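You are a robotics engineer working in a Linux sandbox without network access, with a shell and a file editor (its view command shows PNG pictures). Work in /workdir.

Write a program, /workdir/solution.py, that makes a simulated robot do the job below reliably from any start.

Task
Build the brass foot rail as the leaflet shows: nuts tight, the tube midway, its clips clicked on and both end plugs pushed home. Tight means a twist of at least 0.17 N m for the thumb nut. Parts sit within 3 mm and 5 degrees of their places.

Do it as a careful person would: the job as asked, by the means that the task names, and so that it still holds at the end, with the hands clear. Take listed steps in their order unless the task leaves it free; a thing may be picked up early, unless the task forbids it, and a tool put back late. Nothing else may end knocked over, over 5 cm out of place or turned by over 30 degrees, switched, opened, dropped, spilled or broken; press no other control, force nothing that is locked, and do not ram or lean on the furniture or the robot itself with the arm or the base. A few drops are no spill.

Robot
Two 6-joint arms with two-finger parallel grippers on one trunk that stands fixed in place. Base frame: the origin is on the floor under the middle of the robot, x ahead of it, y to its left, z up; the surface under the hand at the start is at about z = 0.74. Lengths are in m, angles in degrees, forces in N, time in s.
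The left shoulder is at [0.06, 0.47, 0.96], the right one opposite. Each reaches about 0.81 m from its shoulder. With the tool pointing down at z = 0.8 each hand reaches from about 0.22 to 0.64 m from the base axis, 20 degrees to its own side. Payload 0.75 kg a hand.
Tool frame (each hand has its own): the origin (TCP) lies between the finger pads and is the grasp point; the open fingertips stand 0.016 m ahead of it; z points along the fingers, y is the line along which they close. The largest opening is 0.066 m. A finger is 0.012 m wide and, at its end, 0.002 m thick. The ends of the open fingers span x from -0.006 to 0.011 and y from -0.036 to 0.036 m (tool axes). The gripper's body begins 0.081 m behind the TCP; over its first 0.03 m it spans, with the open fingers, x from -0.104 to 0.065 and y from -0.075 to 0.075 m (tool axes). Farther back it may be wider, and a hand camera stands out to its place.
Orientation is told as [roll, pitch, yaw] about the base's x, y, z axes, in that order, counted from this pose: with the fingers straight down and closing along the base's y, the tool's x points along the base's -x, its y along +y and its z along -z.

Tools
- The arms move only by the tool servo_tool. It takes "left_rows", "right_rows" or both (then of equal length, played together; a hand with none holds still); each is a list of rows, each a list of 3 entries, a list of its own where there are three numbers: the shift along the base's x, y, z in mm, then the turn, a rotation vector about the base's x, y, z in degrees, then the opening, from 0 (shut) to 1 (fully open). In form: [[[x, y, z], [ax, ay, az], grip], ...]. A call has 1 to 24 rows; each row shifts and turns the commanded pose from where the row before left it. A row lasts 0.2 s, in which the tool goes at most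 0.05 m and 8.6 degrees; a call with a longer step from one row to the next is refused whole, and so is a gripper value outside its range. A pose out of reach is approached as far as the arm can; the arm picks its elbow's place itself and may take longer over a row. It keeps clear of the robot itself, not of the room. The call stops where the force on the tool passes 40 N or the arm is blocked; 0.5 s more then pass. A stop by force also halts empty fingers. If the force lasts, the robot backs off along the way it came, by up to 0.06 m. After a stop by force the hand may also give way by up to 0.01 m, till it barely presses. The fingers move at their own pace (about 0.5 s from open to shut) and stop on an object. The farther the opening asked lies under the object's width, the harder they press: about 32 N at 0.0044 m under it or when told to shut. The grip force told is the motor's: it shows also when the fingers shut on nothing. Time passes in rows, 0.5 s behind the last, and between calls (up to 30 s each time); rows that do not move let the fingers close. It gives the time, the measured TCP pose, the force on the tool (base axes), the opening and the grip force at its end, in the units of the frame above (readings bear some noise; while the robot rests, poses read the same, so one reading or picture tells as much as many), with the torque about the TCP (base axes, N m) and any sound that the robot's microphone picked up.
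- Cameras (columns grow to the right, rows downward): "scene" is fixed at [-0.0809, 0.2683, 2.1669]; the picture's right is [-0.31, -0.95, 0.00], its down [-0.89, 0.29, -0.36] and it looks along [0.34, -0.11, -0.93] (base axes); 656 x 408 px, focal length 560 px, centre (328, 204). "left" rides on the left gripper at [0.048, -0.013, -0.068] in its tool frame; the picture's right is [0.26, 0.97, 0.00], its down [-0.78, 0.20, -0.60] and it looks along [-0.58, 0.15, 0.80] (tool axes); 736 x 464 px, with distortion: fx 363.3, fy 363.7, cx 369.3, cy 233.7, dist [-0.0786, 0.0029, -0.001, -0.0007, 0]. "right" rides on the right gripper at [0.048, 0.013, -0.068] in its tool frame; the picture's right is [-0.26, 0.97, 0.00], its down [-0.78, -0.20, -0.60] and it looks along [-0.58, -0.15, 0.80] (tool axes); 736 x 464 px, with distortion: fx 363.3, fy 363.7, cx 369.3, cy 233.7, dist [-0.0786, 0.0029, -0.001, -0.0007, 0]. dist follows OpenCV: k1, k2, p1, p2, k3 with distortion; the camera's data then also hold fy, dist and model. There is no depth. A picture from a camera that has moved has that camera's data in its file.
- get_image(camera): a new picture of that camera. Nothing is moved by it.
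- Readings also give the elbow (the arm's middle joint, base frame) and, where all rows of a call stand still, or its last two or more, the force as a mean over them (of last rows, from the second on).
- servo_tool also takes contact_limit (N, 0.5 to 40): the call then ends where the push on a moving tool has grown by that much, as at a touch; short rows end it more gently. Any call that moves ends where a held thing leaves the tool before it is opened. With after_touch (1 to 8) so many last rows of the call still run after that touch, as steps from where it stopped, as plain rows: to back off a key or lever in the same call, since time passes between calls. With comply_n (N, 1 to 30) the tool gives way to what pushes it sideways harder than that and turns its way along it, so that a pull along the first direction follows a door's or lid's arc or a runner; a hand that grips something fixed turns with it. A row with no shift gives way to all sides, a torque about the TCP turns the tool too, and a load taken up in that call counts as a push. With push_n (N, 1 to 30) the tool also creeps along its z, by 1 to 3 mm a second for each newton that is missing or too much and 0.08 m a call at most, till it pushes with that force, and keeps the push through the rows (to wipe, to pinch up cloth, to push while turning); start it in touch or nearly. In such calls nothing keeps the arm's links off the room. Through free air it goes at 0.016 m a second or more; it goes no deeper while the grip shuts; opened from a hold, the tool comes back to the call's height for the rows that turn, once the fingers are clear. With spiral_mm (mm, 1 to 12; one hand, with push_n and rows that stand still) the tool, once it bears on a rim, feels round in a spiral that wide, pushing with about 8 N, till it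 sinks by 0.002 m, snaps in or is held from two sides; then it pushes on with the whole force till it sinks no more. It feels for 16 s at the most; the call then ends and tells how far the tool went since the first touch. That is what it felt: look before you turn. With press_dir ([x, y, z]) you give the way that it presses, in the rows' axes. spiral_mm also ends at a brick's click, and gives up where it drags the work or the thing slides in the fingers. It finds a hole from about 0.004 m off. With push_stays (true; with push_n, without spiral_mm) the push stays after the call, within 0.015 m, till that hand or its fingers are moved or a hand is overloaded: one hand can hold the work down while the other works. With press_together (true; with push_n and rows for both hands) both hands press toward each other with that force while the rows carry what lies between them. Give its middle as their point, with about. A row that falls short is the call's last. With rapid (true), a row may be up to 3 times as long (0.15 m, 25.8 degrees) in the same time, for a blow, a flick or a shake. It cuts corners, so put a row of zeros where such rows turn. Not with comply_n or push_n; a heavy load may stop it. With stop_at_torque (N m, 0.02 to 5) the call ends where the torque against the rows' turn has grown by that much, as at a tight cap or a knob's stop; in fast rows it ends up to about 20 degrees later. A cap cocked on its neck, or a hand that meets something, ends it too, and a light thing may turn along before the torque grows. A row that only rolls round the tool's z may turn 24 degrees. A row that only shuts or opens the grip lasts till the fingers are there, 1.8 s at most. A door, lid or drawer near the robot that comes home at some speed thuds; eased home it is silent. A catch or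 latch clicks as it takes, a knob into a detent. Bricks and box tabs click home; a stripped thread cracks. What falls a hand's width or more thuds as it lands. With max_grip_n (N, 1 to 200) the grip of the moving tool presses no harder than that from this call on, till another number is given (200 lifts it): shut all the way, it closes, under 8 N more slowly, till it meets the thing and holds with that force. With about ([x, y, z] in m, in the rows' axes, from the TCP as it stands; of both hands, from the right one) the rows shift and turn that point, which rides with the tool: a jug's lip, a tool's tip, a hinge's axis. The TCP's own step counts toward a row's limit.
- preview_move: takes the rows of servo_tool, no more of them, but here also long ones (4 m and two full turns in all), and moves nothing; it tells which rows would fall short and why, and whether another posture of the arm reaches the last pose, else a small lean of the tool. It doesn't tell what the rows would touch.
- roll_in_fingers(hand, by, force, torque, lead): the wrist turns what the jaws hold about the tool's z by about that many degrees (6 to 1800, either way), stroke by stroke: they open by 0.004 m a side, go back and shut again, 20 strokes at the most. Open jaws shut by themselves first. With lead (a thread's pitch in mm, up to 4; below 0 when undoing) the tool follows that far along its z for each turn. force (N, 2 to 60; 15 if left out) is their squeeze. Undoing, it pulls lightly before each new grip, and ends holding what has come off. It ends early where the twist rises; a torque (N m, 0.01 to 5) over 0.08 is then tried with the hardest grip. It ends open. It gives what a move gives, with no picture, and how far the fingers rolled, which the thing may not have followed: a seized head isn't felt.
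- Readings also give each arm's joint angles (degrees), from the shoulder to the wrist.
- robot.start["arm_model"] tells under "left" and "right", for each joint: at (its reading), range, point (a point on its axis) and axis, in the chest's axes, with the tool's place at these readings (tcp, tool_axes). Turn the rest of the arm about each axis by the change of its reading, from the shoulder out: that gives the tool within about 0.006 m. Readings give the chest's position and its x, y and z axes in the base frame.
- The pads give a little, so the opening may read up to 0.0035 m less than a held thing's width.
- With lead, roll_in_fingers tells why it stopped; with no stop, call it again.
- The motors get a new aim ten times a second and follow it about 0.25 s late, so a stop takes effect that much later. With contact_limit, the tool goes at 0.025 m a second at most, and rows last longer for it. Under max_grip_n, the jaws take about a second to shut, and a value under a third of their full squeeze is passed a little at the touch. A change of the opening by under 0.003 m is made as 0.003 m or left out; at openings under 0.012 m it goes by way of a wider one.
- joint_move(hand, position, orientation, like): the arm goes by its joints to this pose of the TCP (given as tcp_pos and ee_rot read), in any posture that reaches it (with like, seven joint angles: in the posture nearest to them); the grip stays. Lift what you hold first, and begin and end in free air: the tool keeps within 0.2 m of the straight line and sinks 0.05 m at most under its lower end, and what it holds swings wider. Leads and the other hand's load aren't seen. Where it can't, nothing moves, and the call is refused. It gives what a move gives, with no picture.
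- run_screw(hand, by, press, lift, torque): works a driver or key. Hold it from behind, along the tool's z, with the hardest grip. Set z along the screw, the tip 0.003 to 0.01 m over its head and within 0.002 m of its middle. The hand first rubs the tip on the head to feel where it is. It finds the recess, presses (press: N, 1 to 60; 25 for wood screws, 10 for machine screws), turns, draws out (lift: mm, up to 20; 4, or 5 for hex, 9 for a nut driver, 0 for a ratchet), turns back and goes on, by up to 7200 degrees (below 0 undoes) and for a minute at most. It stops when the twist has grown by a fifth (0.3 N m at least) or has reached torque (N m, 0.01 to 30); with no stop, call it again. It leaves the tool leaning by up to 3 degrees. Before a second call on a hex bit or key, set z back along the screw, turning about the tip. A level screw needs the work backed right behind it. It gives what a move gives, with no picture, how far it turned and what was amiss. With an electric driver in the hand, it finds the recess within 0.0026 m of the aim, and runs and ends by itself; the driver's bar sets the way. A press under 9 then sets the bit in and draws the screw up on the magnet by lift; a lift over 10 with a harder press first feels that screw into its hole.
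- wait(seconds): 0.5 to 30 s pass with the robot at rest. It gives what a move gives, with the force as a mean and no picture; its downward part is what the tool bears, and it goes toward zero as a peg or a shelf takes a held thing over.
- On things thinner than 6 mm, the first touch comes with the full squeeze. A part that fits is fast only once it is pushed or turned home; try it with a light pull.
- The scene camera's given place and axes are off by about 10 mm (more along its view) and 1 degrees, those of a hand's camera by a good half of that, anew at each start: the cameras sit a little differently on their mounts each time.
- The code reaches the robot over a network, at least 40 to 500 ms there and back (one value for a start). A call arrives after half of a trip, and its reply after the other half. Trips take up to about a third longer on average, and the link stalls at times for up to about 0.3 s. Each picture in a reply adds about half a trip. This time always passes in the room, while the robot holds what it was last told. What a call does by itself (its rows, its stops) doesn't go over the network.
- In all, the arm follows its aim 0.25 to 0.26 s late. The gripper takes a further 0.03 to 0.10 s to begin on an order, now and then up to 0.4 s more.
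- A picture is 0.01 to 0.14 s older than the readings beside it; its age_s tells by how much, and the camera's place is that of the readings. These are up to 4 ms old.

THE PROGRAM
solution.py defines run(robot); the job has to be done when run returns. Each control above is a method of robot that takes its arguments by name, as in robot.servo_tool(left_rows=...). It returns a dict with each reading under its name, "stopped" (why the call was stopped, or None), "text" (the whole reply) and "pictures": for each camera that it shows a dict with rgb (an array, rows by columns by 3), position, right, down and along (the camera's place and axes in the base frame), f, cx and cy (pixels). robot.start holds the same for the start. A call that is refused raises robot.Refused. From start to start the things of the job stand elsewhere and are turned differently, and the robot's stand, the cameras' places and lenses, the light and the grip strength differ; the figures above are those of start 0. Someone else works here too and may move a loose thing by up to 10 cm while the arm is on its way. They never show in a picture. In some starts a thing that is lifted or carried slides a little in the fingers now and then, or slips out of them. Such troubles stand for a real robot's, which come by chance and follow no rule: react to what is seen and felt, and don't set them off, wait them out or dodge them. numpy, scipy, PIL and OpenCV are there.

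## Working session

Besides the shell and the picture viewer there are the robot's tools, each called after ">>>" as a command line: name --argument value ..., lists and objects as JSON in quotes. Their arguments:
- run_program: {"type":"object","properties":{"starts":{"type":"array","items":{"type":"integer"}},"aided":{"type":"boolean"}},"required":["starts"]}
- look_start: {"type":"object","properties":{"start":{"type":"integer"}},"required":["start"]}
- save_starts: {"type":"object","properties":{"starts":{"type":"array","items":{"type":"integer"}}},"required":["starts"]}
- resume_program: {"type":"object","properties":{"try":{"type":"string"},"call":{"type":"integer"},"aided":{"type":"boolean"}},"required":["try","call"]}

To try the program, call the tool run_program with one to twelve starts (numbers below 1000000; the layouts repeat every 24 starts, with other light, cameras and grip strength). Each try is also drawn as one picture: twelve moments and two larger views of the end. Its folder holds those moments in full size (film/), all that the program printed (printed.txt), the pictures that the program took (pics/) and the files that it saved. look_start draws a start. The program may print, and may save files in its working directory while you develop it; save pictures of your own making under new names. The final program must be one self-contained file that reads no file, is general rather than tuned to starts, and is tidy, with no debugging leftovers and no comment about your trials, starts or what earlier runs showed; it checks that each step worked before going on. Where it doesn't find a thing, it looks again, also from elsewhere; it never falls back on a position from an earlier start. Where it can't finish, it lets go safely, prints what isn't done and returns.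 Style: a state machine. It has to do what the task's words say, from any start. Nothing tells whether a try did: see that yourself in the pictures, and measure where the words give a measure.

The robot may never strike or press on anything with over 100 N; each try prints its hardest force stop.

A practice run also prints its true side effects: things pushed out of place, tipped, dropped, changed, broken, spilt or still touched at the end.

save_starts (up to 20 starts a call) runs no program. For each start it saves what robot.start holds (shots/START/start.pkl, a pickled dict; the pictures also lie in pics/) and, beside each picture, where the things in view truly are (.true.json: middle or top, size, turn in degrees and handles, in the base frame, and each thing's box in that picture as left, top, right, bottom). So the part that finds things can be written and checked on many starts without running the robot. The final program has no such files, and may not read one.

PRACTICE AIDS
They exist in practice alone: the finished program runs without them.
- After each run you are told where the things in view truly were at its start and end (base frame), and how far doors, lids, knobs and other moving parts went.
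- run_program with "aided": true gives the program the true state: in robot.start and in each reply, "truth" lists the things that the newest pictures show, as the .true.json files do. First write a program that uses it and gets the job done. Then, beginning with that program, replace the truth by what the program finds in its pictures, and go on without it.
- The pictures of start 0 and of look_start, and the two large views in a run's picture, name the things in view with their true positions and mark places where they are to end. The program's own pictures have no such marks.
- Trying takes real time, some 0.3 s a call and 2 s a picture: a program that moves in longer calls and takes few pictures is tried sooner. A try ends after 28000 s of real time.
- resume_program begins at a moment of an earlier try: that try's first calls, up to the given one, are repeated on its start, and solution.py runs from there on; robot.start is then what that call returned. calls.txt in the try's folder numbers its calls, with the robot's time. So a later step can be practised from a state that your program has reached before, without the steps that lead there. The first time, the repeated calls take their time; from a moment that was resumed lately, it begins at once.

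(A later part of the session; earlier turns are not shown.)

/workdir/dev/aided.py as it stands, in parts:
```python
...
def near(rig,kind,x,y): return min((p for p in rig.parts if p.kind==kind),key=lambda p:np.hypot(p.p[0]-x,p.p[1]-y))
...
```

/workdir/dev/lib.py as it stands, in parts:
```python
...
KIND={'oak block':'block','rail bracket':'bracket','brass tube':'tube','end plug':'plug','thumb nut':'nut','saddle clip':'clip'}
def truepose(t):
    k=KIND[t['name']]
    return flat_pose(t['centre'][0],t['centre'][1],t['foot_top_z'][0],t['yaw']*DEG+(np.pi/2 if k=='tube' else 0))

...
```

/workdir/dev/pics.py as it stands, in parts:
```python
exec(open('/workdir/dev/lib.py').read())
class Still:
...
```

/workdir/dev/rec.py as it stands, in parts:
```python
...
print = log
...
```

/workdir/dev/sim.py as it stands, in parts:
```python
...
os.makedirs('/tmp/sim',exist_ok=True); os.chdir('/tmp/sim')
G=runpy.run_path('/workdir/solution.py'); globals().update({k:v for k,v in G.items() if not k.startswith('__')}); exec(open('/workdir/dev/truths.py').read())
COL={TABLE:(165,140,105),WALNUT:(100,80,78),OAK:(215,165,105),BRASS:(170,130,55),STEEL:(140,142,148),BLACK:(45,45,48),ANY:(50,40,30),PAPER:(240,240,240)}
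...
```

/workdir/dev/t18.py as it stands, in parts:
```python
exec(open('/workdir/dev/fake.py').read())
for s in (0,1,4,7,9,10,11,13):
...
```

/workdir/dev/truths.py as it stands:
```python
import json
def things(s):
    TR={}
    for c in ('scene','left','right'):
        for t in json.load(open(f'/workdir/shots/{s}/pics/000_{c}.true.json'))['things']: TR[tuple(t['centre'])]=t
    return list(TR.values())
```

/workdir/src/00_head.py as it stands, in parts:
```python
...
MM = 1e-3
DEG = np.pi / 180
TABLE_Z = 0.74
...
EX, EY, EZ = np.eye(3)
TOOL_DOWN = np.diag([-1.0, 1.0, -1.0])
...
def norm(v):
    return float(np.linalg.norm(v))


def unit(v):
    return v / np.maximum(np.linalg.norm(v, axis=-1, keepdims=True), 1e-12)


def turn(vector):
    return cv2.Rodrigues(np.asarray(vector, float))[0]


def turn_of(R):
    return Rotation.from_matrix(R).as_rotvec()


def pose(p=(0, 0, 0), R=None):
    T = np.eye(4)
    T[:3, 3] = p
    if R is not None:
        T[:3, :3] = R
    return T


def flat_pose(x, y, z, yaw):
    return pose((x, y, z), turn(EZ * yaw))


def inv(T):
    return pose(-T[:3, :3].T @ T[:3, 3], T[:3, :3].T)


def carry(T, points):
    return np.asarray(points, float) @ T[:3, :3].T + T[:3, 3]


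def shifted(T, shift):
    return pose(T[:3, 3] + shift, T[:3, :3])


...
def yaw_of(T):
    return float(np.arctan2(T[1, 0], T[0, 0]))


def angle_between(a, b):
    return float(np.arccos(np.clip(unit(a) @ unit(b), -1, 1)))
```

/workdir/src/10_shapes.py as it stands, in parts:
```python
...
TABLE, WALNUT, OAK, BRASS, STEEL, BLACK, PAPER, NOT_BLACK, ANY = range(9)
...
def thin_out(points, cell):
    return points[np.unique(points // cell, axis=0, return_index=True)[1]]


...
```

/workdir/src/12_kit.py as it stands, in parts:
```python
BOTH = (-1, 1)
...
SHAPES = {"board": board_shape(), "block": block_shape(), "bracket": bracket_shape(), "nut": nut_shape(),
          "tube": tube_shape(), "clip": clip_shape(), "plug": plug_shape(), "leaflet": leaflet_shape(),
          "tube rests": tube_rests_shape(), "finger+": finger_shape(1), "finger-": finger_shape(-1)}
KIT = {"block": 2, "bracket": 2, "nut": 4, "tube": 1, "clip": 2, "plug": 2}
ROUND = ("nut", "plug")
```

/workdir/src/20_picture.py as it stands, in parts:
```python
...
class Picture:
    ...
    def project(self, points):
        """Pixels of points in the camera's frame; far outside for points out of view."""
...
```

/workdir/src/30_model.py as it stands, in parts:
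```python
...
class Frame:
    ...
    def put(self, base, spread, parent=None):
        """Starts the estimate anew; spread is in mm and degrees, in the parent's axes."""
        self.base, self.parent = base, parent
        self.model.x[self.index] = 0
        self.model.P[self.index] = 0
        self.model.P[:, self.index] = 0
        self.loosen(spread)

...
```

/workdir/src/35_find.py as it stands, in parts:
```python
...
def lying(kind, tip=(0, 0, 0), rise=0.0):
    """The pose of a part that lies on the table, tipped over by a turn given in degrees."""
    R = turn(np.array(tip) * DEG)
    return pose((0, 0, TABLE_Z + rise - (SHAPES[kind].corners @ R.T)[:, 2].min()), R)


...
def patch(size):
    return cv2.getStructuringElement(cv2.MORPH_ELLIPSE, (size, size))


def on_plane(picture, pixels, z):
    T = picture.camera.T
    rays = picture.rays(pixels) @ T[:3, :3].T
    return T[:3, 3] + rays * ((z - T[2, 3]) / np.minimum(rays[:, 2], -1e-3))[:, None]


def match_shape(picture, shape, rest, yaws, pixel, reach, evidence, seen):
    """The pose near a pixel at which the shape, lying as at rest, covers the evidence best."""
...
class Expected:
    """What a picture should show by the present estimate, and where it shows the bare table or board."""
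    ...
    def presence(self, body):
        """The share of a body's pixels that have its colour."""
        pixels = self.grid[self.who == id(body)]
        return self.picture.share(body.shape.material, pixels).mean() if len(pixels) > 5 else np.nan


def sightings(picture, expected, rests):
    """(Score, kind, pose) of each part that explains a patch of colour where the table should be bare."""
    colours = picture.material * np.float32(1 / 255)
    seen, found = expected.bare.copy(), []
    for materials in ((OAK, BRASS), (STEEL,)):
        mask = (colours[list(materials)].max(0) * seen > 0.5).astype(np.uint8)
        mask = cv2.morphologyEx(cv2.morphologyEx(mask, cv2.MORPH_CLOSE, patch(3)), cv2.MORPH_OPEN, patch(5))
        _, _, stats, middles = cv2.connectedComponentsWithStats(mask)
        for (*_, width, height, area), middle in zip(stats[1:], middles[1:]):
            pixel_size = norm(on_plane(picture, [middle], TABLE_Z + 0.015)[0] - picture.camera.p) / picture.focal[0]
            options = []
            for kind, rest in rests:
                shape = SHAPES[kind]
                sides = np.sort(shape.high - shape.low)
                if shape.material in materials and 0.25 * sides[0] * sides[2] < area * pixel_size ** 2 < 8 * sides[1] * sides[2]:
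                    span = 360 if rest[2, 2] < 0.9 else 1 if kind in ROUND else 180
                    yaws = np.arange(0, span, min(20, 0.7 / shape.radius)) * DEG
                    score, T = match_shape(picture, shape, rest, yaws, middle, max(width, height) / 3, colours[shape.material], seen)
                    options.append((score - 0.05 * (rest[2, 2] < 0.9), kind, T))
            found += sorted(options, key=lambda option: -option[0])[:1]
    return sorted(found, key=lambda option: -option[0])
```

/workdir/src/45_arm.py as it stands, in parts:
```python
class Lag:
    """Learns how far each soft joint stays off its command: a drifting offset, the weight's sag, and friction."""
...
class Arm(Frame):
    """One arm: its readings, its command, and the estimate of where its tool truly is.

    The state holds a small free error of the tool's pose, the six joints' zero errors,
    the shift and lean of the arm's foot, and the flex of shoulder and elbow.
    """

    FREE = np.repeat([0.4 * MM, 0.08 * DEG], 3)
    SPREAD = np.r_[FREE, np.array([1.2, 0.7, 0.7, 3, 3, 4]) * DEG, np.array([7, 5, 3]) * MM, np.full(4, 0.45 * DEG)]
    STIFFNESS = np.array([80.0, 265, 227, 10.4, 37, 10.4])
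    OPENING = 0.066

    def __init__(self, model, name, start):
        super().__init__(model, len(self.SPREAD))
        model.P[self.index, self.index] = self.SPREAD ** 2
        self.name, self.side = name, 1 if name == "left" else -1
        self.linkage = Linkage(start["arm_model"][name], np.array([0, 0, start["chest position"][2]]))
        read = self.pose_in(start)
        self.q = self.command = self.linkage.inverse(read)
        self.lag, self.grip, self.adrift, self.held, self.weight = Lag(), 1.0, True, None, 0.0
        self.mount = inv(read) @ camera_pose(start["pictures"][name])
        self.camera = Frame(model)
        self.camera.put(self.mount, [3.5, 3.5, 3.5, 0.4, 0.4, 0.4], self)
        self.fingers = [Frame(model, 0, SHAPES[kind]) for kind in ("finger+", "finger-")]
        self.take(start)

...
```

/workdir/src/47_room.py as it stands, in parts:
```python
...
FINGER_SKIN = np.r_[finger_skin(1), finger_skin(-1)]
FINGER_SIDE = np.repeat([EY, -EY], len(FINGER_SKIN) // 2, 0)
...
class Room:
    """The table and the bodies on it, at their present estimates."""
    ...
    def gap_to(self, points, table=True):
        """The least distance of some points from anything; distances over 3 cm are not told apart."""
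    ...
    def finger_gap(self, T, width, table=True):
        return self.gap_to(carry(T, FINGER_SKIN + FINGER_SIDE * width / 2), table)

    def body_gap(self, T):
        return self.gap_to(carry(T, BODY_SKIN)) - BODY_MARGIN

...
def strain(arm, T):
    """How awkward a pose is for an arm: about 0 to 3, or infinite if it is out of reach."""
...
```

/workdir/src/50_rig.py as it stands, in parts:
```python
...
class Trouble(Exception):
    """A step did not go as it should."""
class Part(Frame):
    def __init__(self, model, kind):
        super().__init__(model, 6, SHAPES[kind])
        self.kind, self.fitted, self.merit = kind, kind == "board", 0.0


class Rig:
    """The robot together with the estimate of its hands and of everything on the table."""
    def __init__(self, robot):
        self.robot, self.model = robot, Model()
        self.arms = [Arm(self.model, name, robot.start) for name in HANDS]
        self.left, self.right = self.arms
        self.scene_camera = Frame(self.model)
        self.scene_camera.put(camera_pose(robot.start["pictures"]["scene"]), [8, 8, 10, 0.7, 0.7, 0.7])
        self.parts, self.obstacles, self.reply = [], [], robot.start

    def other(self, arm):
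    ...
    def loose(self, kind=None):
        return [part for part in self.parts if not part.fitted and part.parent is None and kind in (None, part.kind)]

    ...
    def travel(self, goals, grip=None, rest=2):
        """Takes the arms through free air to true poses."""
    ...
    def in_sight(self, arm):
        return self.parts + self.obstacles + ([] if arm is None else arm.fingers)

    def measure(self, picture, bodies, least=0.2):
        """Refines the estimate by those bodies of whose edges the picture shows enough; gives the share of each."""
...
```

```bash
cd /workdir; cat > src/52_survey.py <<'E'


# ---------------------------------------------------------------- surveying the table

TIPS = {"block": [(90, 0, 0)], "bracket": [(79.4, 0, 0), (0, 135, 0), (180, 0, 0)], "nut": [(90, 0, 0)],
        "clip": [(0, 90, 0), (90, 0, 0), (180, 0, 0)], "plug": [(83, 0, 0), (180, 0, 0)]}


def view_of(rig, arm, x, y, distance, swing=0.0, z=TABLE_Z):
    """The tool's pose from which the hand's camera looks at a point, turned aside by swing degrees."""
    target, room, options = np.array([x, y, z]), rig.room(), []
    bearing = np.arctan2(*(target - arm.linkage.shoulder)[1::-1]) + arm.side * swing * DEG
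    for lean in range(20, -41, -10):
        R = turn(EZ * bearing) @ TOOL_DOWN @ turn(EY * lean * DEG)
        T = pose(target - R @ (unit(arm.mount[:3, :3] @ [0, -0.25, 1]) * distance + arm.mount[:3, 3]), R)
        if min(room.body_gap(T), room.finger_gap(T, arm.OPENING)) > 0.015:
            options.append((strain(arm, T) + ((lean - 20) / 40) ** 2, T))
    cost, T = min(options, key=lambda option: option[0], default=(np.inf, None))
    return T if cost < np.inf else None


def calibrate_cameras(rig):
    """Measures, by the open fingers, how each camera sits on its hand."""
    waiting = list(rig.arms)
    for x, y, swing, least in ((0.42, 0.42, 0, 0.6), (0.52, 0.38, 40, 0.6), (0.42, 0.34, -30, 0.55), (0.45, 0.45, 15, 0.4)):
        rig.travel({arm: view_of(rig, arm, x, arm.side * y, 0.35, swing) for arm in waiting}, grip=1.0)
        for arm in list(waiting):
            arm.camera.put(arm.mount, arm.MOUNT_SPREAD, arm)
            shares = rig.measure(rig.picture(arm), arm.fingers, 0)
            log('fingers', arm.name, np.round(list(shares.values()), 2), rig.model.x[arm.camera.index] / U)
            if np.mean(list(shares.values())) > least:
                waiting.remove(arm)
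        if not waiting:
            return
    raise Trouble("a hand's camera does not show its fingers")


def find_from_above(rig, kinds):
    """Finds big things in the scene camera's picture; gives those found, by kind."""
    picture = rig.picture()
    colours = picture.material * np.float32(1 / 255)
    robot = cv2.morphologyEx(((colours[STEEL] > 0.5) & (colours[PAPER] < 0.3)).astype(np.float32), cv2.MORPH_OPEN, patch(9))
    table = cv2.dilate(Expected(picture, []).bare, patch(11)) * (1 - robot)
    reach = 0.25 * picture.focal[0] / norm(picture.camera.p - [0.5, 0, TABLE_Z])
    looks = {"board": (0.52, 0, colours[WALNUT] * (1 - colours[STEEL]), table, [0.1, 0.02, 0.02]),
             "tube": (0.42, 0.012, colours[BRASS], table, [6, 0.2, 0]),
             "leaflet": (0.75, 0, cv2.morphologyEx(colours[PAPER], cv2.MORPH_CLOSE, patch(15)), 1 - robot, [2, 1, 1])}
    found = {}
    for kind in kinds:
        x, rise, evidence, seen, spread = looks[kind]
        rest = lying(kind, rise=rise)
        pixel = picture.project(carry(inv(picture.camera.T), [carry(rest, SHAPES[kind].middle) + EX * x]))[0]
        score, T = match_shape(picture, SHAPES[kind], rest, np.arange(45, 136, 3) * DEG, pixel, reach, evidence, seen)
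        if score > 0.5:
            found[kind] = Part(rig.model, kind)
            found[kind].put(T, [60, 60, *spread, 4])
            (rig.obstacles if kind == "leaflet" else rig.parts).append(found[kind])
    if "board" in found:
        rig.board = found["board"]
    shares = rig.measure(picture, list({rig.board, *found.values()} - {None}), 0.1)
    log('from above', [(p.kind, round(v, 2)) for p, v in shares.items()])
    return found


def observe(rig, arm):
    """Brings the loose parts in line with a picture: measures the known ones, drops those gone, adds new ones."""
    picture = rig.picture(arm)
    expected = Expected(picture, rig.in_sight(arm))
    shown = [part for part in rig.loose() if expected.in_view(part.shape, part.T) > 0.3]
    shares = rig.measure(picture, [rig.board] + [body for body in rig.obstacles if body.kind == "leaflet"] + shown, 0.25)
    expected = Expected(picture, rig.in_sight(arm))
    for part in shown:
        in_view = expected.in_view(part.shape, part.T)
        part.merit = min(part.merit + in_view * (shares[part] - 0.4), 0.6)
        if part.merit < 0 or in_view > 0.7 and expected.presence(part) < 0.4:
            log('  gone', part.kind, part.p, round(shares[part], 2), expected.presence(part))
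            rig.parts.remove(part)
    expected = Expected(picture, rig.in_sight(arm))
    tips = [(kind, tip) for kind in TIPS for tip in [(0, 0, 0)] + TIPS[kind] * (kind in rig.dropped)]
    for score, kind, T in sightings(picture, expected, tips):
        shape = SHAPES[kind]
        in_view = expected.in_view(shape, T)
        if score < 0.6 or in_view < 0.4 or score + in_view < 1.2 or Room(rig.parts).gap_to(carry(T, shape.hull), False) < -4 * MM:
            continue
        part, upright = Part(rig.model, kind), T[2, 2] > 0.9
        part.put(T, [8, 8, 0.1, 0.05, 0.05, 0 if kind in ROUND else 8] if upright else [8, 8, 1, 4, 4, 8])
        rig.parts.append(part)
        part.merit = rig.measure(picture, [part], 0.4)[part] - 0.4
        log('  new', kind, round(score, 2), round(part.merit + .4, 2), part.p * 1e3, 'up' if upright else T[2, :3])
        if part.merit < 0:
            rig.parts.remove(part)


def look_from(rig, views):
    """Observes the table by each arm that can take its view, given as (x, y, distance, swing)."""
    poses = {arm: view_of(rig, arm, *view) for arm, view in views.items()}
    poses = {arm: T for arm, T in poses.items() if T is not None}
    if poses:
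        rig.travel({arm: poses.get(arm, park_pose(arm)) for arm in rig.arms}, grip=1.0)
    for arm in poses:
        observe(rig, arm)


def survey(rig):
    """Looks over the board and both sides of the table, which also shows how the arms truly stand."""
    x, y = rig.board.p[:2]
    for ahead, aside, distance, swing in ((0, 0.13, 0.35, 0), (0, 0.22, 0.28, -50), (0, 0.2, 0.28, 75), (-0.2, 0.14, 0.35, -20)):
        look_from(rig, {arm: (x + ahead, y + arm.side * aside, distance, swing) for arm in rig.arms})
    for x, y, swing in ((0.38, 0.43, 0), (0.58, 0.4, 40)):
        look_from(rig, {arm: (x, arm.side * y, 0.35, swing) for arm in rig.arms})


def search(rig, missing, near=None):
    """Looks round a point, then all over the table, for as long as parts are missing."""
    views = []
    if near is not None:
        arms = sorted(rig.arms, key=lambda arm: norm(near - arm.linkage.shoulder))
        views += [{arms[i]: (*near[:2], distance, swing)}
                  for i, distance, swing in ((0, 0.3, 0), (0, 0.3, 60), (0, 0.3, -60), (1, 0.35, 0), (0, 0.2, 20))]
    for swing in (-35, 50):
        views += [{arm: (x, arm.side * y, 0.29, swing) for arm in rig.arms}
                  for x, y in ((0.66, 0.32), (0.6, 0.52), (0.36, 0.52), (0.34, 0.3), (0.5, 0.3))]
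        views += [{arm: (x, arm.side * 0.06, 0.29, swing)} for arm in rig.arms for x in (0.33, 0.6)]
    for view in views:
        if not missing():
            return
        log('search', missing())
        look_from(rig, view)


def park_pose(arm):
    return pose((0.26, arm.side * 0.44, 1.04), turn(EZ * arm.side * 20 * DEG) @ TOOL_DOWN)


def park(rig, *arms):
    """Takes arms to their own sides of the table."""
    goals = {arm: park_pose(arm) for arm in arms if norm(arm.p - park_pose(arm)[:3, 3]) > 0.03}
    if goals:
        rig.travel(goals, rest=0)
E
python3 - <<'E'
f='/workdir/src/35_find.py'; s=open(f).read()
a=s.index("def sightings")
s=s[:a]+'''def sightings(picture, expected, tips):
    """(Score, kind, pose) of each part that explains a patch of colour where table or board should be bare."""
    colours = picture.material * np.float32(1 / 255)
    on_board, found = expected.spread(expected.stuff == WALNUT), []
    for materials in ((OAK, BRASS), (STEEL,)):
        mask = (colours[list(materials)].max(0) * expected.bare > 0.5).astype(np.uint8)
        mask = cv2.morphologyEx(cv2.morphologyEx(mask, cv2.MORPH_CLOSE, patch(3)), cv2.MORPH_OPEN, patch(5))
        _, labels, stats, middles = cv2.connectedComponentsWithStats(mask)
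        for label in range(1, len(stats)):
            (*_, width, height, area), middle = stats[label], middles[label]
            area *= (norm(on_plane(picture, [middle], TABLE_Z + 0.015)[0] - picture.camera.p) / picture.focal[0]) ** 2
            rise = SHAPES["board"].solids[0][1][2] * 2 * (on_board[labels == label].mean() > 0.8)
            options = []
            for kind, tip in tips:
                shape = SHAPES[kind]
                sides = np.sort(shape.high - shape.low)
                if shape.material in materials and 0.25 * sides[0] * sides[2] < area < 8 * sides[1] * sides[2]:
                    yaws = np.arange(0, 360 if any(tip) else 1 if kind in ROUND else 180, min(20, 0.7 / shape.radius))
                    score, T = match_shape(picture, shape, lying(kind, tip, rise), yaws * DEG, middle, max(width, height) / 3,
                                           colours[shape.material], expected.bare)
                    options.append((score - 0.03 * any(tip), kind, T))
            found += sorted(options, key=lambda option: -option[0])[:2]
    return sorted(found, key=lambda option: -option[0])
'''
s=s.replace('SHAPES["board"].solids[0][1][2] * 2 *','BOARD_TOP *')
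open(f,'w').write(s)
f='/workdir/src/12_kit.py'; s=open(f).read()
s+='''WEIGHT = {"block": 0.9, "bracket": 2.8, "nut": 0.3, "tube": 3.6, "clip": 0.7, "plug": 2.4}

# Heights over the table, and places along the board and the tube.
BOARD_TOP, BLOCK_Z, BRACKET_Z, PLATE_Z, THREAD_Z, STUD_TOP, AXIS_Z = np.array([20, 22.3, 40.7, 45.4, 52, 60, 92.6]) * MM
PAIR_X, STUD_X = 0.135, (-0.185, -0.085, 0.085, 0.185)
TUBE_HALF, TUBE_RADIUS, SPIGOT, PLUG_HEIGHT, CLIP_AXIS, CLIP_TOP = np.array([220, 19, 26.7, 45, 9.7, 34.3]) * MM
'''
open(f,'w').write(s)
f='/workdir/src/45_arm.py'; s=open(f).read()
s=s.replace("    OPENING = 0.066\n","    MOUNT_SPREAD = (3.5, 3.5, 3.5, 0.4, 0.4, 0.4)\n    OPENING = 0.066\n").replace("[3.5, 3.5, 3.5, 0.4, 0.4, 0.4]","self.MOUNT_SPREAD")
s=s.replace("self.lag, self.grip, self.adrift, self.held, self.weight = Lag(), 1.0, True, None, 0.0","self.lag, self.grip, self.adrift = Lag(), 1.0, True\n        self.held, self.hold, self.weight = None, None, 0.0")
open(f,'w').write(s)
E
cat > src/55_plan.py <<'E'


# ---------------------------------------------------------------- choosing grasps

PAD = np.array([3.2, 0, 9]) * MM


class Hold:
    """A way to hold a part: the pads' place on it, the line of closing, and the tool's lean about that line."""

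    def __init__(self, point, closing, width, lean, cost=0.0, beyond=0.0):
        R = np.c_[np.cross(closing, -EZ), closing, -EZ] @ turn(EY * lean * DEG)
        self.tool = pose(np.array(point) * MM - R @ (PAD + EZ * beyond * MM), R)
        self.lean, self.width = lean, width * MM
        self.opening = min(self.width + 0.016, Arm.OPENING)
        self.cost = cost + min((lean / 45) ** 2, 2)


def holds_for(kind, upright=True):
    leans = [0] + [s * a for a in (12, 24, 33, 40, 46, 51) + (() if upright else (60, 75, 90, 105, 120, 135)) for s in BOTH]
    spots = {"block": [((x, 0, 10), EY, 50, abs(x) / 40, 0) for x in (0, 20, -20, 40, -40)],
             "bracket": [((0, 0, 30.5), EX, 23.6, 0, 0)],
             "clip": [((0, 0, 14), EY, 56, 0, 0), ((0, 0, 9.7), EX, 23.6, 0.5, 23.7)],
             "plug": [((0, 0, 31), EY, 38, 0, 0)],
             "nut": [((0, 0, 8.5), EY, 21.6, 0, 0)]}[kind]
    return [Hold(point, closing, width, lean, cost, beyond) for point, closing, width, cost, beyond in spots for lean in leans]


def likenesses(kind):
    """The turns that leave a part looking as it was."""
    return [pose(R=turn(EZ * a * DEG)) for a in range(0, 360, 15 if kind in ROUND else 180)]


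def backed(T, distance):
    return shifted(T, -T[:3, 2] * distance)


def crowding(room, poses, width):
    """A cost for the hand's nearness to things at these poses; infinite if it would touch."""
    fingers = min(room.finger_gap(T, width, table=False) for T in poses)
    body = min(room.body_gap(T) for T in poses)
    if fingers < 2 * MM or body < 0:
        return np.inf
    return 2 * max(1 - fingers / 0.008, 0) + max(1 - body / 0.012, 0)


def best_reach(arm, room, kind, T_part, hold, out=EZ * 0.04, opening=None):
    """The cheapest tool pose, and its cost, by which an arm holds a part at this pose and draws it out."""
    options, opening = [], opening or hold.opening
    for like in likenesses(kind):
        T = T_part @ like @ hold.tool
        cost = strain(arm, T)
        if cost < np.inf and carry(T, FINGER_SKIN + FINGER_SIDE * opening / 2)[:, 2].min() > TABLE_Z - MM:
            options.append((cost + 0.3 * (strain(arm, shifted(T, out)) + strain(arm, backed(T, 0.055))), T))
    best = np.inf, None
    for cost, T in sorted(options, key=lambda option: option[0]):
        if cost >= best[0]:
            break
        cost += crowding(room, [T], opening)
        if cost < best[0]:
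            cost += crowding(room, [backed(T, 0.012), backed(T, 0.025), backed(T, 0.05), shifted(T, out / 2)], opening) / 2
            best = min(best, (cost, T), key=lambda option: option[0])
    return best


class Place:
    """Where a part belongs. It goes in against its own z, meets its seat `clear` from home, and is let go `short` of it."""

    def __init__(self, rig, kind, home, clear=0.0, short=0.0, host=None):
        self.rig, self.kind, self.home, self.clear, self.short, self.host = rig, kind, home, clear, short, host
        self.part, self.finished = None, False

    def at(self, out=0.0):
        """The part's pose that far from home, going by the part it sits on, if that is there."""
        host = self.host
        base = host.part.T @ inv(host.home) if host and host.part else self.rig.board.T
        return base @ self.home @ pose(EZ * out)

    @property
    def axis(self):
        return self.at()[:3, 2]

    def reach(self, arm, room, hold):
        return best_reach(arm, room, self.kind, self.at(self.short), hold, self.axis * (self.clear - self.short + 0.02),
                          self.opening(hold))

    def opening(self, hold):
        return min(hold.opening, hold.width + (0.007 if self.kind == "nut" else 0.013))

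    def miss(self, part):
        """How far a part is from home, along the place's axes, and by what angle it is off."""
        T = inv(self.at()) @ part.T
        return T[:3, 3], angle_between(T[:3, 2], EZ) if self.kind in ROUND else norm(turn_of(T[:3, :3]))


def lay_out(rig):
    """The places of all parts, in the leaflet's order."""
    blocks = [Place(rig, "block", pose((s * PAIR_X, 0, BLOCK_Z)), STUD_TOP - BLOCK_Z) for s in BOTH]
    brackets = [Place(rig, "bracket", pose((s * PAIR_X, 0, BRACKET_Z)), STUD_TOP - BRACKET_Z) for s in BOTH]
    nuts = [Place(rig, "nut", pose((x, 0, PLATE_Z)), STUD_TOP - PLATE_Z, THREAD_Z - PLATE_Z + MM) for x in STUD_X]
    tube = Place(rig, "tube", pose((0, 0, AXIS_Z - TUBE_RADIUS)))
    clips = [Place(rig, "clip", pose((s * PAIR_X, 0, AXIS_Z - CLIP_AXIS)), CLIP_AXIS, 4 * MM, bracket)
             for s, bracket in zip(BOTH, brackets)]
    plugs = [Place(rig, "plug", pose((s * (TUBE_HALF - SPIGOT), 0, AXIS_Z), turn(EY * s * np.pi / 2)), SPIGOT, 8 * MM, tube)
             for s in BOTH]
    return blocks + brackets + nuts + [tube] + clips + plugs


class Leg:
    """One carry: the part, the arm, its hold, the tool's pose at the grasp, and where it is put down, if not fitted."""

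    def __init__(self, cost, part, arm, hold, grasp=None, rest=None):
        self.cost, self.part, self.arm, self.hold, self.grasp, self.rest = cost, part, arm, hold, grasp, rest


def cheapest(legs, count=1):
    return sorted((leg for leg in legs if leg.cost < np.inf), key=lambda leg: leg.cost)[:count]


def grasps_of(rig, part, room):
    legs = []
    for arm, hold in itertools.product(rig.arms, holds_for(part.kind, part.T[2, 2] > 0.9)):
        cost, T = best_reach(arm, room, part.kind, part.T, hold)
        legs.append(Leg(cost + hold.cost, part, arm, hold, T))
    return cheapest(legs, len(legs))


def plan_leg(rig, place):
    """The next carry that brings some loose part toward a place, or None."""
    grasps = [leg for part in rig.loose(place.kind) for leg in grasps_of(rig, part, rig.room(part))]
    endings = {}

    def ending(arm, hold):
        key = arm, hold.tool.tobytes()
        if key not in endings:
            endings[key] = place.reach(arm, rig.room(), hold)[0] + hold.cost
        return endings[key]

    direct = cheapest(Leg(leg.cost + ending(leg.arm, leg.hold), leg.part, leg.arm, leg.hold, leg.grasp) for leg in grasps)
    if direct and direct[0].cost < 6:
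        return direct[0]
    takers = cheapest((Leg(ending(arm, hold), None, arm, hold) for arm in rig.arms for hold in holds_for(place.kind)), 10)
    relays = []
    for part in rig.loose(place.kind):
        relays += plan_relay(rig, [leg for leg in grasps if leg.part is part], takers, rig.room(part))
    return (cheapest(direct + relays) or [None])[0]


def plan_relay(rig, grasps, takers, later_room):
    """Carries that put a part down where one of the takers can pick it up."""
    if not grasps or not takers:
        return []
    part, relays = grasps[0].part, []
    room = rig.room(part)
    grasps = [leg for leg in grasps if abs(leg.hold.lean) < 55][:10]

    def least(legs, room, rest):
        best = np.inf, None
        for leg in legs:
            if leg.cost < best[0]:
                best = min(best, (leg.cost + best_reach(leg.arm, room, part.kind, rest, leg.hold)[0], leg), key=lambda pair: pair[0])
        return best

    for rest in resting_places(rig, part, [room, later_room], grasps[0].arm, takers[0].arm) if grasps else ():
        cost, leg = least(grasps, room, rest)
        if leg is not None:
            relays += cheapest([Leg(3 + cost + least(takers, later_room, rest)[0], part, leg.arm, leg.hold, leg.grasp, rest)])
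        if len(relays) >= 12:
            break
    return cheapest(relays)


def resting_places(rig, part, rooms, giver, taker):
    """Free poses on the table or the board's middle, those first that both arms reach best."""
    spots = [np.array([x, y, TABLE_Z]) for x in np.arange(0.25, 0.66, 0.025) for y in np.arange(-0.48, 0.49, 0.03)]
    spots = [spot for spot in spots if cv2.pointPolygonTest(rig.table_edge, tuple(spot[:2]), True) > 0.012]
    spots += [carry(rig.board.T, (0, y, BOARD_TOP)) for y in (-0.02, 0.02)]

    def awkwardness(spot):
        far = [norm((spot - arm.linkage.shoulder)[:2]) for arm in (giver, taker)]
        return sum(((d - 0.45) / 0.15) ** 2 for d in far) + 0.2 * norm(spot - part.p)

    footprint, count = thin_out(part.shape.hull * [1, 1, 0], 8 * MM) + EZ * 0.012, 0
    for spot in sorted(spots, key=awkwardness):
        for yaw in (0,) if part.kind in ROUND else range(0, 180, 30):
            rest = flat_pose(*spot, yaw * DEG)
            if all(room.gap_to(carry(rest, footprint), table=False) > 0.0115 for room in rooms):
                count += 1
                yield rest
        if count > 200:
            return
E
python3 - <<'E'
f='/workdir/src/50_rig.py'; s=open(f).read()
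s=s.replace("self.kind, self.fitted, self.merit = kind, kind == \"board\", 0.0","self.kind, self.merit = kind, 0.2")
s=s.replace("if not part.fitted and part.parent is None and kind in (None, part.kind)]","if part.parent is None and part.kind in KIT and kind in (None, part.kind)]")
s=s.replace("        self.parts, self.obstacles, self.reply = [], [], robot.start\n","        self.board, self.parts, self.obstacles, self.table_edge = None, [], [], None\n        self.reply, self.heard, self.dropped = robot.start, [], set()\n")
open(f,'w').write(s)
E
cat > dev/fake.py <<'E'
# a kinematic stand-in (no pictures) for the planner
exec(open('/workdir/dev/lib.py').read()); exec(open('/workdir/dev/truths.py').read()); U=np.repeat([MM,DEG],3)
log=print
def fake_rig(s,leaf=None):
    class R: pass
    r=R(); r.start=pickle.load(open(f'/workdir/shots/{s}/start.pkl','rb')); rig=Rig(r)
    for t in things(s):
        if t['name'] in KIND:
            p=Part(rig.model,KIND[t['name']]); p.put(truepose(t),[0]*6); rig.parts.append(p)
    tube=[p for p in rig.parts if p.kind=='tube'][0]; tube.put(flat_pose(*tube.p,np.pi/2),[0]*6)
    rig.board=b=Part(rig.model,'board'); b.put(flat_pose(tube.p[0]+.18,tube.p[1],TABLE_Z,np.pi/2),[0]*6); rig.parts.append(b)
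    p=Part(rig.model,'tube rests'); p.put(flat_pose(*tube.p[:2],TABLE_Z,np.pi/2),[0]*6); rig.obstacles.append(p)
    for t in things(s):
        if t['name']=='leaflet':
            p=Part(rig.model,'leaflet'); p.put(flat_pose(*t['centre'][:2],TABLE_Z,t['yaw']*DEG+np.pi),[0]*6); rig.obstacles.append(p)
    rig.table_edge=cv2.convexHull(np.vstack([carry(b.T,b.shape.corners)[:,:2] for b in rig.parts+rig.obstacles]).astype(np.float32))
    return rig
E
cat > dev/t30.py <<'E'
exec(open('/workdir/dev/fake.py').read())
for s in map(int,sys.argv[1:]):
    rig=fake_rig(s); out=f'{s:2d} ({rig.board.p[0]:.2f},{rig.board.p[1]:+.2f}) n{len(rig.parts)}{len(rig.obstacles)}'; t0=time.time()
    for place in lay_out(rig):
        if place.kind=='tube': part=rig.loose('tube')[0]
        else:
            out+=' '+place.kind[:2]+':'
            for i in range(4):
                leg=plan_leg(rig,place)
                if leg is None: out+='NONE'; part=(rig.loose(place.kind)+[None])[0]; break
                out+=f'{leg.arm.name[0]}{leg.hold.lean}/{leg.cost:.0f}'; part=leg.part
                if leg.rest is None: break
                out+='>'; part.put(leg.rest,[0]*6)
        if part: part.put(place.home,[0]*6,rig.board); place.part=part
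    print(out,f't{time.time()-t0:.0f}',flush=True)
E
mv src/60_carry.py dev/old_60_carry.py; (python3 dev/t30.py 0 1 2 3 4 5 6 7 8 9 10 11 > /tmp/o1 2>&1 &  python3 dev/t30.py 12 13 14 15 16 17 18 19 20 21 22 23 > /tmp/o2 2>&1; wait); cat /tmp/o1 /tmp/o2
```

```text
 0 (0.51,+0.07) n141 bl:l33/6 bl:l0/3 br:r12/1 br:r-24/4>l0/0 nu:r-12/0 nu:l-24/1 nu:l-12/0 nu:r-33/4>l0/0 cl:l0/4>r-24/1 cl:l0/1 pl:r-12/1 pl:r0/3>l0/0 t15
 1 (0.51,-0.13) n141 bl:l24/5>r24/2 bl:NONE br:r0/0 br:r0/5>r33/2 nu:r0/0 nu:r0/0 nu:r-12/1 nu:l24/1 cl:l0/4>r0/1 cl:l33/2 pl:r0/0 pl:r-24/4>l0/0 t18
 2 (0.51,+0.07) n142 bl:l40/5 bl:l0/1 br:r-12/1 br:r24/4>l0/0 nu:r-12/0 nu:l-24/1 nu:l0/0 nu:NONE cl:l-12/4>r-24/1 cl:l-12/3 pl:r0/0 pl:NONE t13
 3 (0.51,+0.07) n141 bl:l40/5 bl:l24/2 br:r-12/1 br:r-33/5>l-12/1 nu:r-12/0 nu:l-24/1 nu:l0/0 nu:l12/3 cl:l0/4>r-24/1 cl:l0/2 pl:r24/1 pl:r0/3>l0/0 t14
 4 (0.56,+0.02) n141 bl:NONE bl:l12/1 br:r12/1 br:r0/3>l-12/0 nu:r-12/0 nu:r33/2 nu:NONE nu:NONE cl:r-24/3 cl:l12/1 pl:r-12/0 pl:l46/6 t12
 5 (0.51,+0.07) n141 bl:l40/5 bl:l0/0 br:r12/1 br:r-40/5>l-12/1 nu:r-12/0 nu:l-24/1 nu:l0/0 nu:l-24/3 cl:l-12/4>r-24/1 cl:l0/3 pl:r0/0 pl:r12/5>l0/0 t13
 6 (0.56,+0.02) n141 bl:NONE bl:l12/1 br:r12/1 br:r33/4>l-12/0 nu:r-12/0 nu:r24/2 nu:l-24/1 nu:NONE cl:l0/4>r-24/1 cl:l-12/3 pl:r-12/1 pl:r-24/4>l-12/0 t16
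 7 (0.56,-0.08) n141 bl:l12/4>r0/1 bl:l33/3 br:r0/0 br:r0/4>l33/1 nu:r0/0 nu:r-12/0 nu:r-33/2 nu:r0/3>l-24/1 cl:l40/5>r-12/1 cl:l24/6 pl:r12/1 pl:r-12/4>l-12/1 t18
 8 (0.51,+0.07) n141 bl:l12/9>r33/5 bl:NONE br:r-12/1 br:r12/3>l-12/0 nu:r-12/0 nu:l-24/1 nu:l0/0 nu:r0/3>l-12/0 cl:l0/4>r-24/1 cl:l-12/1 pl:r12/0 pl:NONE t20
 9 (0.46,+0.02) n142 bl:l40/5 bl:l0/1 br:r0/0 br:r-24/3>l-12/0 nu:r0/0 nu:r-12/0 nu:l0/0 nu:r0/3>l0/0 cl:l0/4>r0/1 cl:l-12/3 pl:r-12/1 pl:r0/3>l0/0 t17
10 (0.61,-0.03) n141 bl:NONE bl:l40/5 br:r-24/1 br:r0/4>l-33/1 nu:r-12/0 nu:r33/2 nu:l40/4 nu:l-24/1 cl:l-33/5>r33/2 cl:l46/4 pl:r-12/1 pl:NONE t14
11 (0.51,+0.12) n142 bl:l33/3 bl:l-12/1 br:r24/1 br:r0/4>l33/2 nu:l0/3>r-12/0 nu:l-24/1 nu:l-12/0 nu:l24/2 cl:l33/3 cl:l-24/3 pl:r-12/1 pl:r-46/5>l0/0 t22
12 (0.51,-0.13) n142 bl:r24/6 bl:l24/3 br:r0/0 br:r33/2 nu:r0/0 nu:r0/0 nu:r-12/1 nu:r0/3>l-12/0 cl:l0/4>r0/1 cl:l-40/3 pl:r0/0 pl:r0/4>l0/0 t14
13 (0.56,+0.07) n142 bl:l0/6>r-33/3 bl:l0/1 br:r24/1 br:r0/3>l-12/0 nu:r-12/0 nu:l-40/3 nu:l-12/0 nu:NONE cl:l0/4>r33/2 cl:l12/1 pl:r12/1 pl:r-24/4>l-12/0 t16
14 (0.51,+0.07) n141 bl:l40/5 bl:l0/2 br:r-12/1 br:r0/3>l0/0 nu:r-12/0 nu:l-24/1 nu:l0/0 nu:l12/2 cl:l-12/4>r-24/1 cl:l-24/1 pl:r-12/1 pl:r-12/3>l0/0 t12
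15 (0.56,+0.07) n141 bl:l-24/6>r33/3 bl:l0/1 br:r24/1 br:r0/3>l-12/0 nu:r-12/0 nu:l-33/2 nu:l-12/0 nu:l-12/0 cl:l0/4>r33/2 cl:l-12/1 pl:r24/1 pl:r-12/4>l-12/0 t17
16 (0.51,+0.07) n142 bl:l33/5 bl:l0/1 br:r-12/1 br:r-33/5>l-12/1 nu:r-12/0 nu:l-24/1 nu:l-12/0 nu:l0/1 cl:l0/4>r-24/1 cl:l0/3 pl:r-12/1 pl:r0/3>l0/0 t15
17 (0.51,+0.07) n141 bl:l40/5 bl:l0/1 br:r-12/1 br:r0/3>l0/0 nu:r-12/0 nu:l-24/1 nu:l0/0 nu:NONE cl:l0/4>r-24/1 cl:l0/2 pl:r12/1 pl:r-46/6>l0/0 t13
18 (0.51,-0.13) n141 bl:l24/5>r24/2 bl:NONE br:r0/0 br:NONE nu:r0/0 nu:r-12/1 nu:r-12/1 nu:r-33/6>l-12/0 cl:l0/4>r0/1 cl:l-33/2 pl:r-12/0 pl:r0/3>l0/0 t17
19 (0.61,-0.03) n141 bl:NONE bl:l0/8>l40/5 br:r-24/1 br:r24/6>l40/3 nu:r-33/3 nu:r-40/4 nu:l40/5 nu:l24/1 cl:l0/5>r33/2 cl:l24/4 pl:r12/1 pl:NONE t13
20 (0.51,+0.07) n142 bl:l40/5 bl:l0/1 br:r-12/1 br:r0/3>l0/0 nu:r-12/0 nu:l-24/1 nu:l0/0 nu:r-33/4>l0/0 cl:l0/4>r-24/1 cl:l-12/1 pl:r0/0 pl:NONE t16
21 (0.51,+0.07) n142 bl:l40/5 bl:l0/1 br:r12/1 br:r-40/5>l-12/1 nu:r-12/0 nu:l-24/1 nu:l0/0 nu:l-40/4 cl:l0/4>r-24/1 cl:l-12/1 pl:r-12/1 pl:NONE t13
22 (0.51,+0.07) n142 bl:l33/5 bl:l0/1 br:r-12/1 br:r-33/5>l-12/1 nu:r-12/0 nu:l-24/1 nu:l0/0 nu:l0/0 cl:l0/4>r-24/1 cl:l12/1 pl:r0/1 pl:NONE t12
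23 (0.51,+0.07) n142 bl:l40/5 bl:l-24/2 br:r-12/1 br:r-12/3>l-12/0 nu:r-12/0 nu:l-24/1 nu:l0/0 nu:NONE cl:l0/4>r-24/1 cl:l12/1 pl:r12/1 pl:r-12/3>l0/0 t12
```

```bash
cd /workdir
ls src; cat > dev/t31.py <<'E'
exec(open('/workdir/dev/fake.py').read())
for s in map(int,sys.argv[1:]):
    rig=fake_rig(s); B=rig.board.p
    first={p:len(grasps_of(rig,p,rig.room(p))) for p in rig.loose() if p.kind!='tube'}
    for place in lay_out(rig):
        if place.kind=='tube': part=rig.loose('tube')[0]
        else:
            for i in range(4):
                leg=plan_leg(rig,place)
                if leg is None:
                    part=rig.loose(place.kind)[0]
                    n=sum(place.reach(a,rig.room(),h)[0]<np.inf for a in rig.arms for h in holds_for(place.kind))
                    print(s,place.kind,place.at()[:2,3],'endings',n,'|',[((p.p-B)[:2].round(3).tolist(),round(yaw_of(p.T)/DEG),'now',len(grasps_of(rig,p,rig.room(p))),'first',first[p],'bare',len(grasps_of(rig,p,Room([])))) for p in rig.loose(place.kind)],flush=True); break
                part=leg.part
                if leg.rest is None: break
                part.put(leg.rest,[0]*6)
        part.put(place.home,[0]*6,rig.board); place.part=part
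E
(python3 dev/t31.py 1 2 4 6 8 10 13 > /tmp/o1 2>&1 &  python3 dev/t31.py 17 18 19 20 21 22 23 > /tmp/o2 2>&1; wait); cat /tmp/o1 /tmp/o2
```

```text
00_head.py
10_shapes.py
12_kit.py
20_picture.py
30_model.py
35_find.py
40_kin.py
45_arm.py
47_room.py
50_rig.py
52_survey.py
55_plan.py
70_nuts.py
1 block [0.51 0.01] endings 73 | [([0.17, 0.393], 65, 'now', 0, 'first', 0, 'bare', 0)]
2 nut [0.51 0.26] endings 13 | [([0.066, 0.063], 53, 'now', 0, 'first', 0, 'bare', 11)]
2 plug [0.51 0.26] endings 13 | [([0.071, -0.112], -64, 'now', 0, 'first', 12, 'bare', 14)]
4 block [ 0.56 -0.12] endings 50 | [([-0.212, 0.363], -83, 'now', 60, 'first', 60, 'bare', 60), ([-0.058, 0.304], 85, 'now', 49, 'first', 49, 'bare', 60)]
4 nut [0.56 0.11] endings 12 | [([0.078, -0.072], -129, 'now', 0, 'first', 0, 'bare', 4), ([0.097, -0.156], 158, 'now', 0, 'first', 1, 'bare', 7)]
4 nut [0.56 0.2 ] endings 13 | [([0.097, -0.156], 158, 'now', 0, 'first', 1, 'bare', 7)]
6 block [ 0.56 -0.12] endings 35 | [([-0.15, 0.315], -20, 'now', 27, 'first', 27, 'bare', 34), ([-0.112, 0.435], 157, 'now', 55, 'first', 55, 'bare', 56)]
6 nut [0.56 0.2 ] endings 13 | [([0.067, -0.101], 146, 'now', 0, 'first', 0, 'bare', 7)]
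8 block [0.51 0.21] endings 51 | [([0.154, 0.425], 100, 'now', 0, 'first', 0, 'bare', 0)]
8 plug [0.51 0.26] endings 13 | [([0.09, -0.181], -67, 'now', 0, 'first', 9, 'bare', 10)]
10 block [ 0.61 -0.17] endings 33 | [([-0.203, 0.392], 87, 'now', 60, 'first', 60, 'bare', 60), ([-0.107, 0.336], -96, 'now', 60, 'first', 60, 'bare', 60)]
10 plug [0.61 0.16] endings 12 | [([0.073, -0.172], -1, 'now', 0, 'first', 9, 'bare', 9)]
13 nut [0.56 0.26] endings 13 | [([0.082, -0.217], -23, 'now', 0, 'first', 3, 'bare', 9)]
17 nut [0.51 0.26] endings 13 | [([0.084, 0.111], -70, 'now', 0, 'first', 4, 'bare', 11)]
18 block [0.51 0.01] endings 73 | [([0.213, 0.359], 111, 'now', 0, 'first', 0, 'bare', 0)]
18 bracket [0.51 0.01] endings 17 | [([0.153, -0.424], -2, 'now', 0, 'first', 0, 'bare', 0)]
19 block [ 0.61 -0.17] endings 40 | [([-0.221, 0.396], -95, 'now', 60, 'first', 60, 'bare', 60), ([0.013, 0.333], -104, 'now', 21, 'first', 21, 'bare', 21)]
19 plug [0.61 0.16] endings 12 | [([0.145, -0.193], 75, 'now', 0, 'first', 1, 'bare', 1)]
20 plug [0.51 0.26] endings 13 | [([0.105, -0.149], -85, 'now', 0, 'first', 8, 'bare', 9)]
21 plug [0.51 0.26] endings 13 | [([0.085, -0.121], 148, 'now', 0, 'first', 8, 'bare', 9)]
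22 plug [0.51 0.26] endings 13 | [([0.096, -0.128], 32, 'now', 0, 'first', 7, 'bare', 8)]
23 nut [0.51 0.26] endings 13 | [([0.079, -0.089], -104, 'now', 0, 'first', 0, 'bare', 9)]
```

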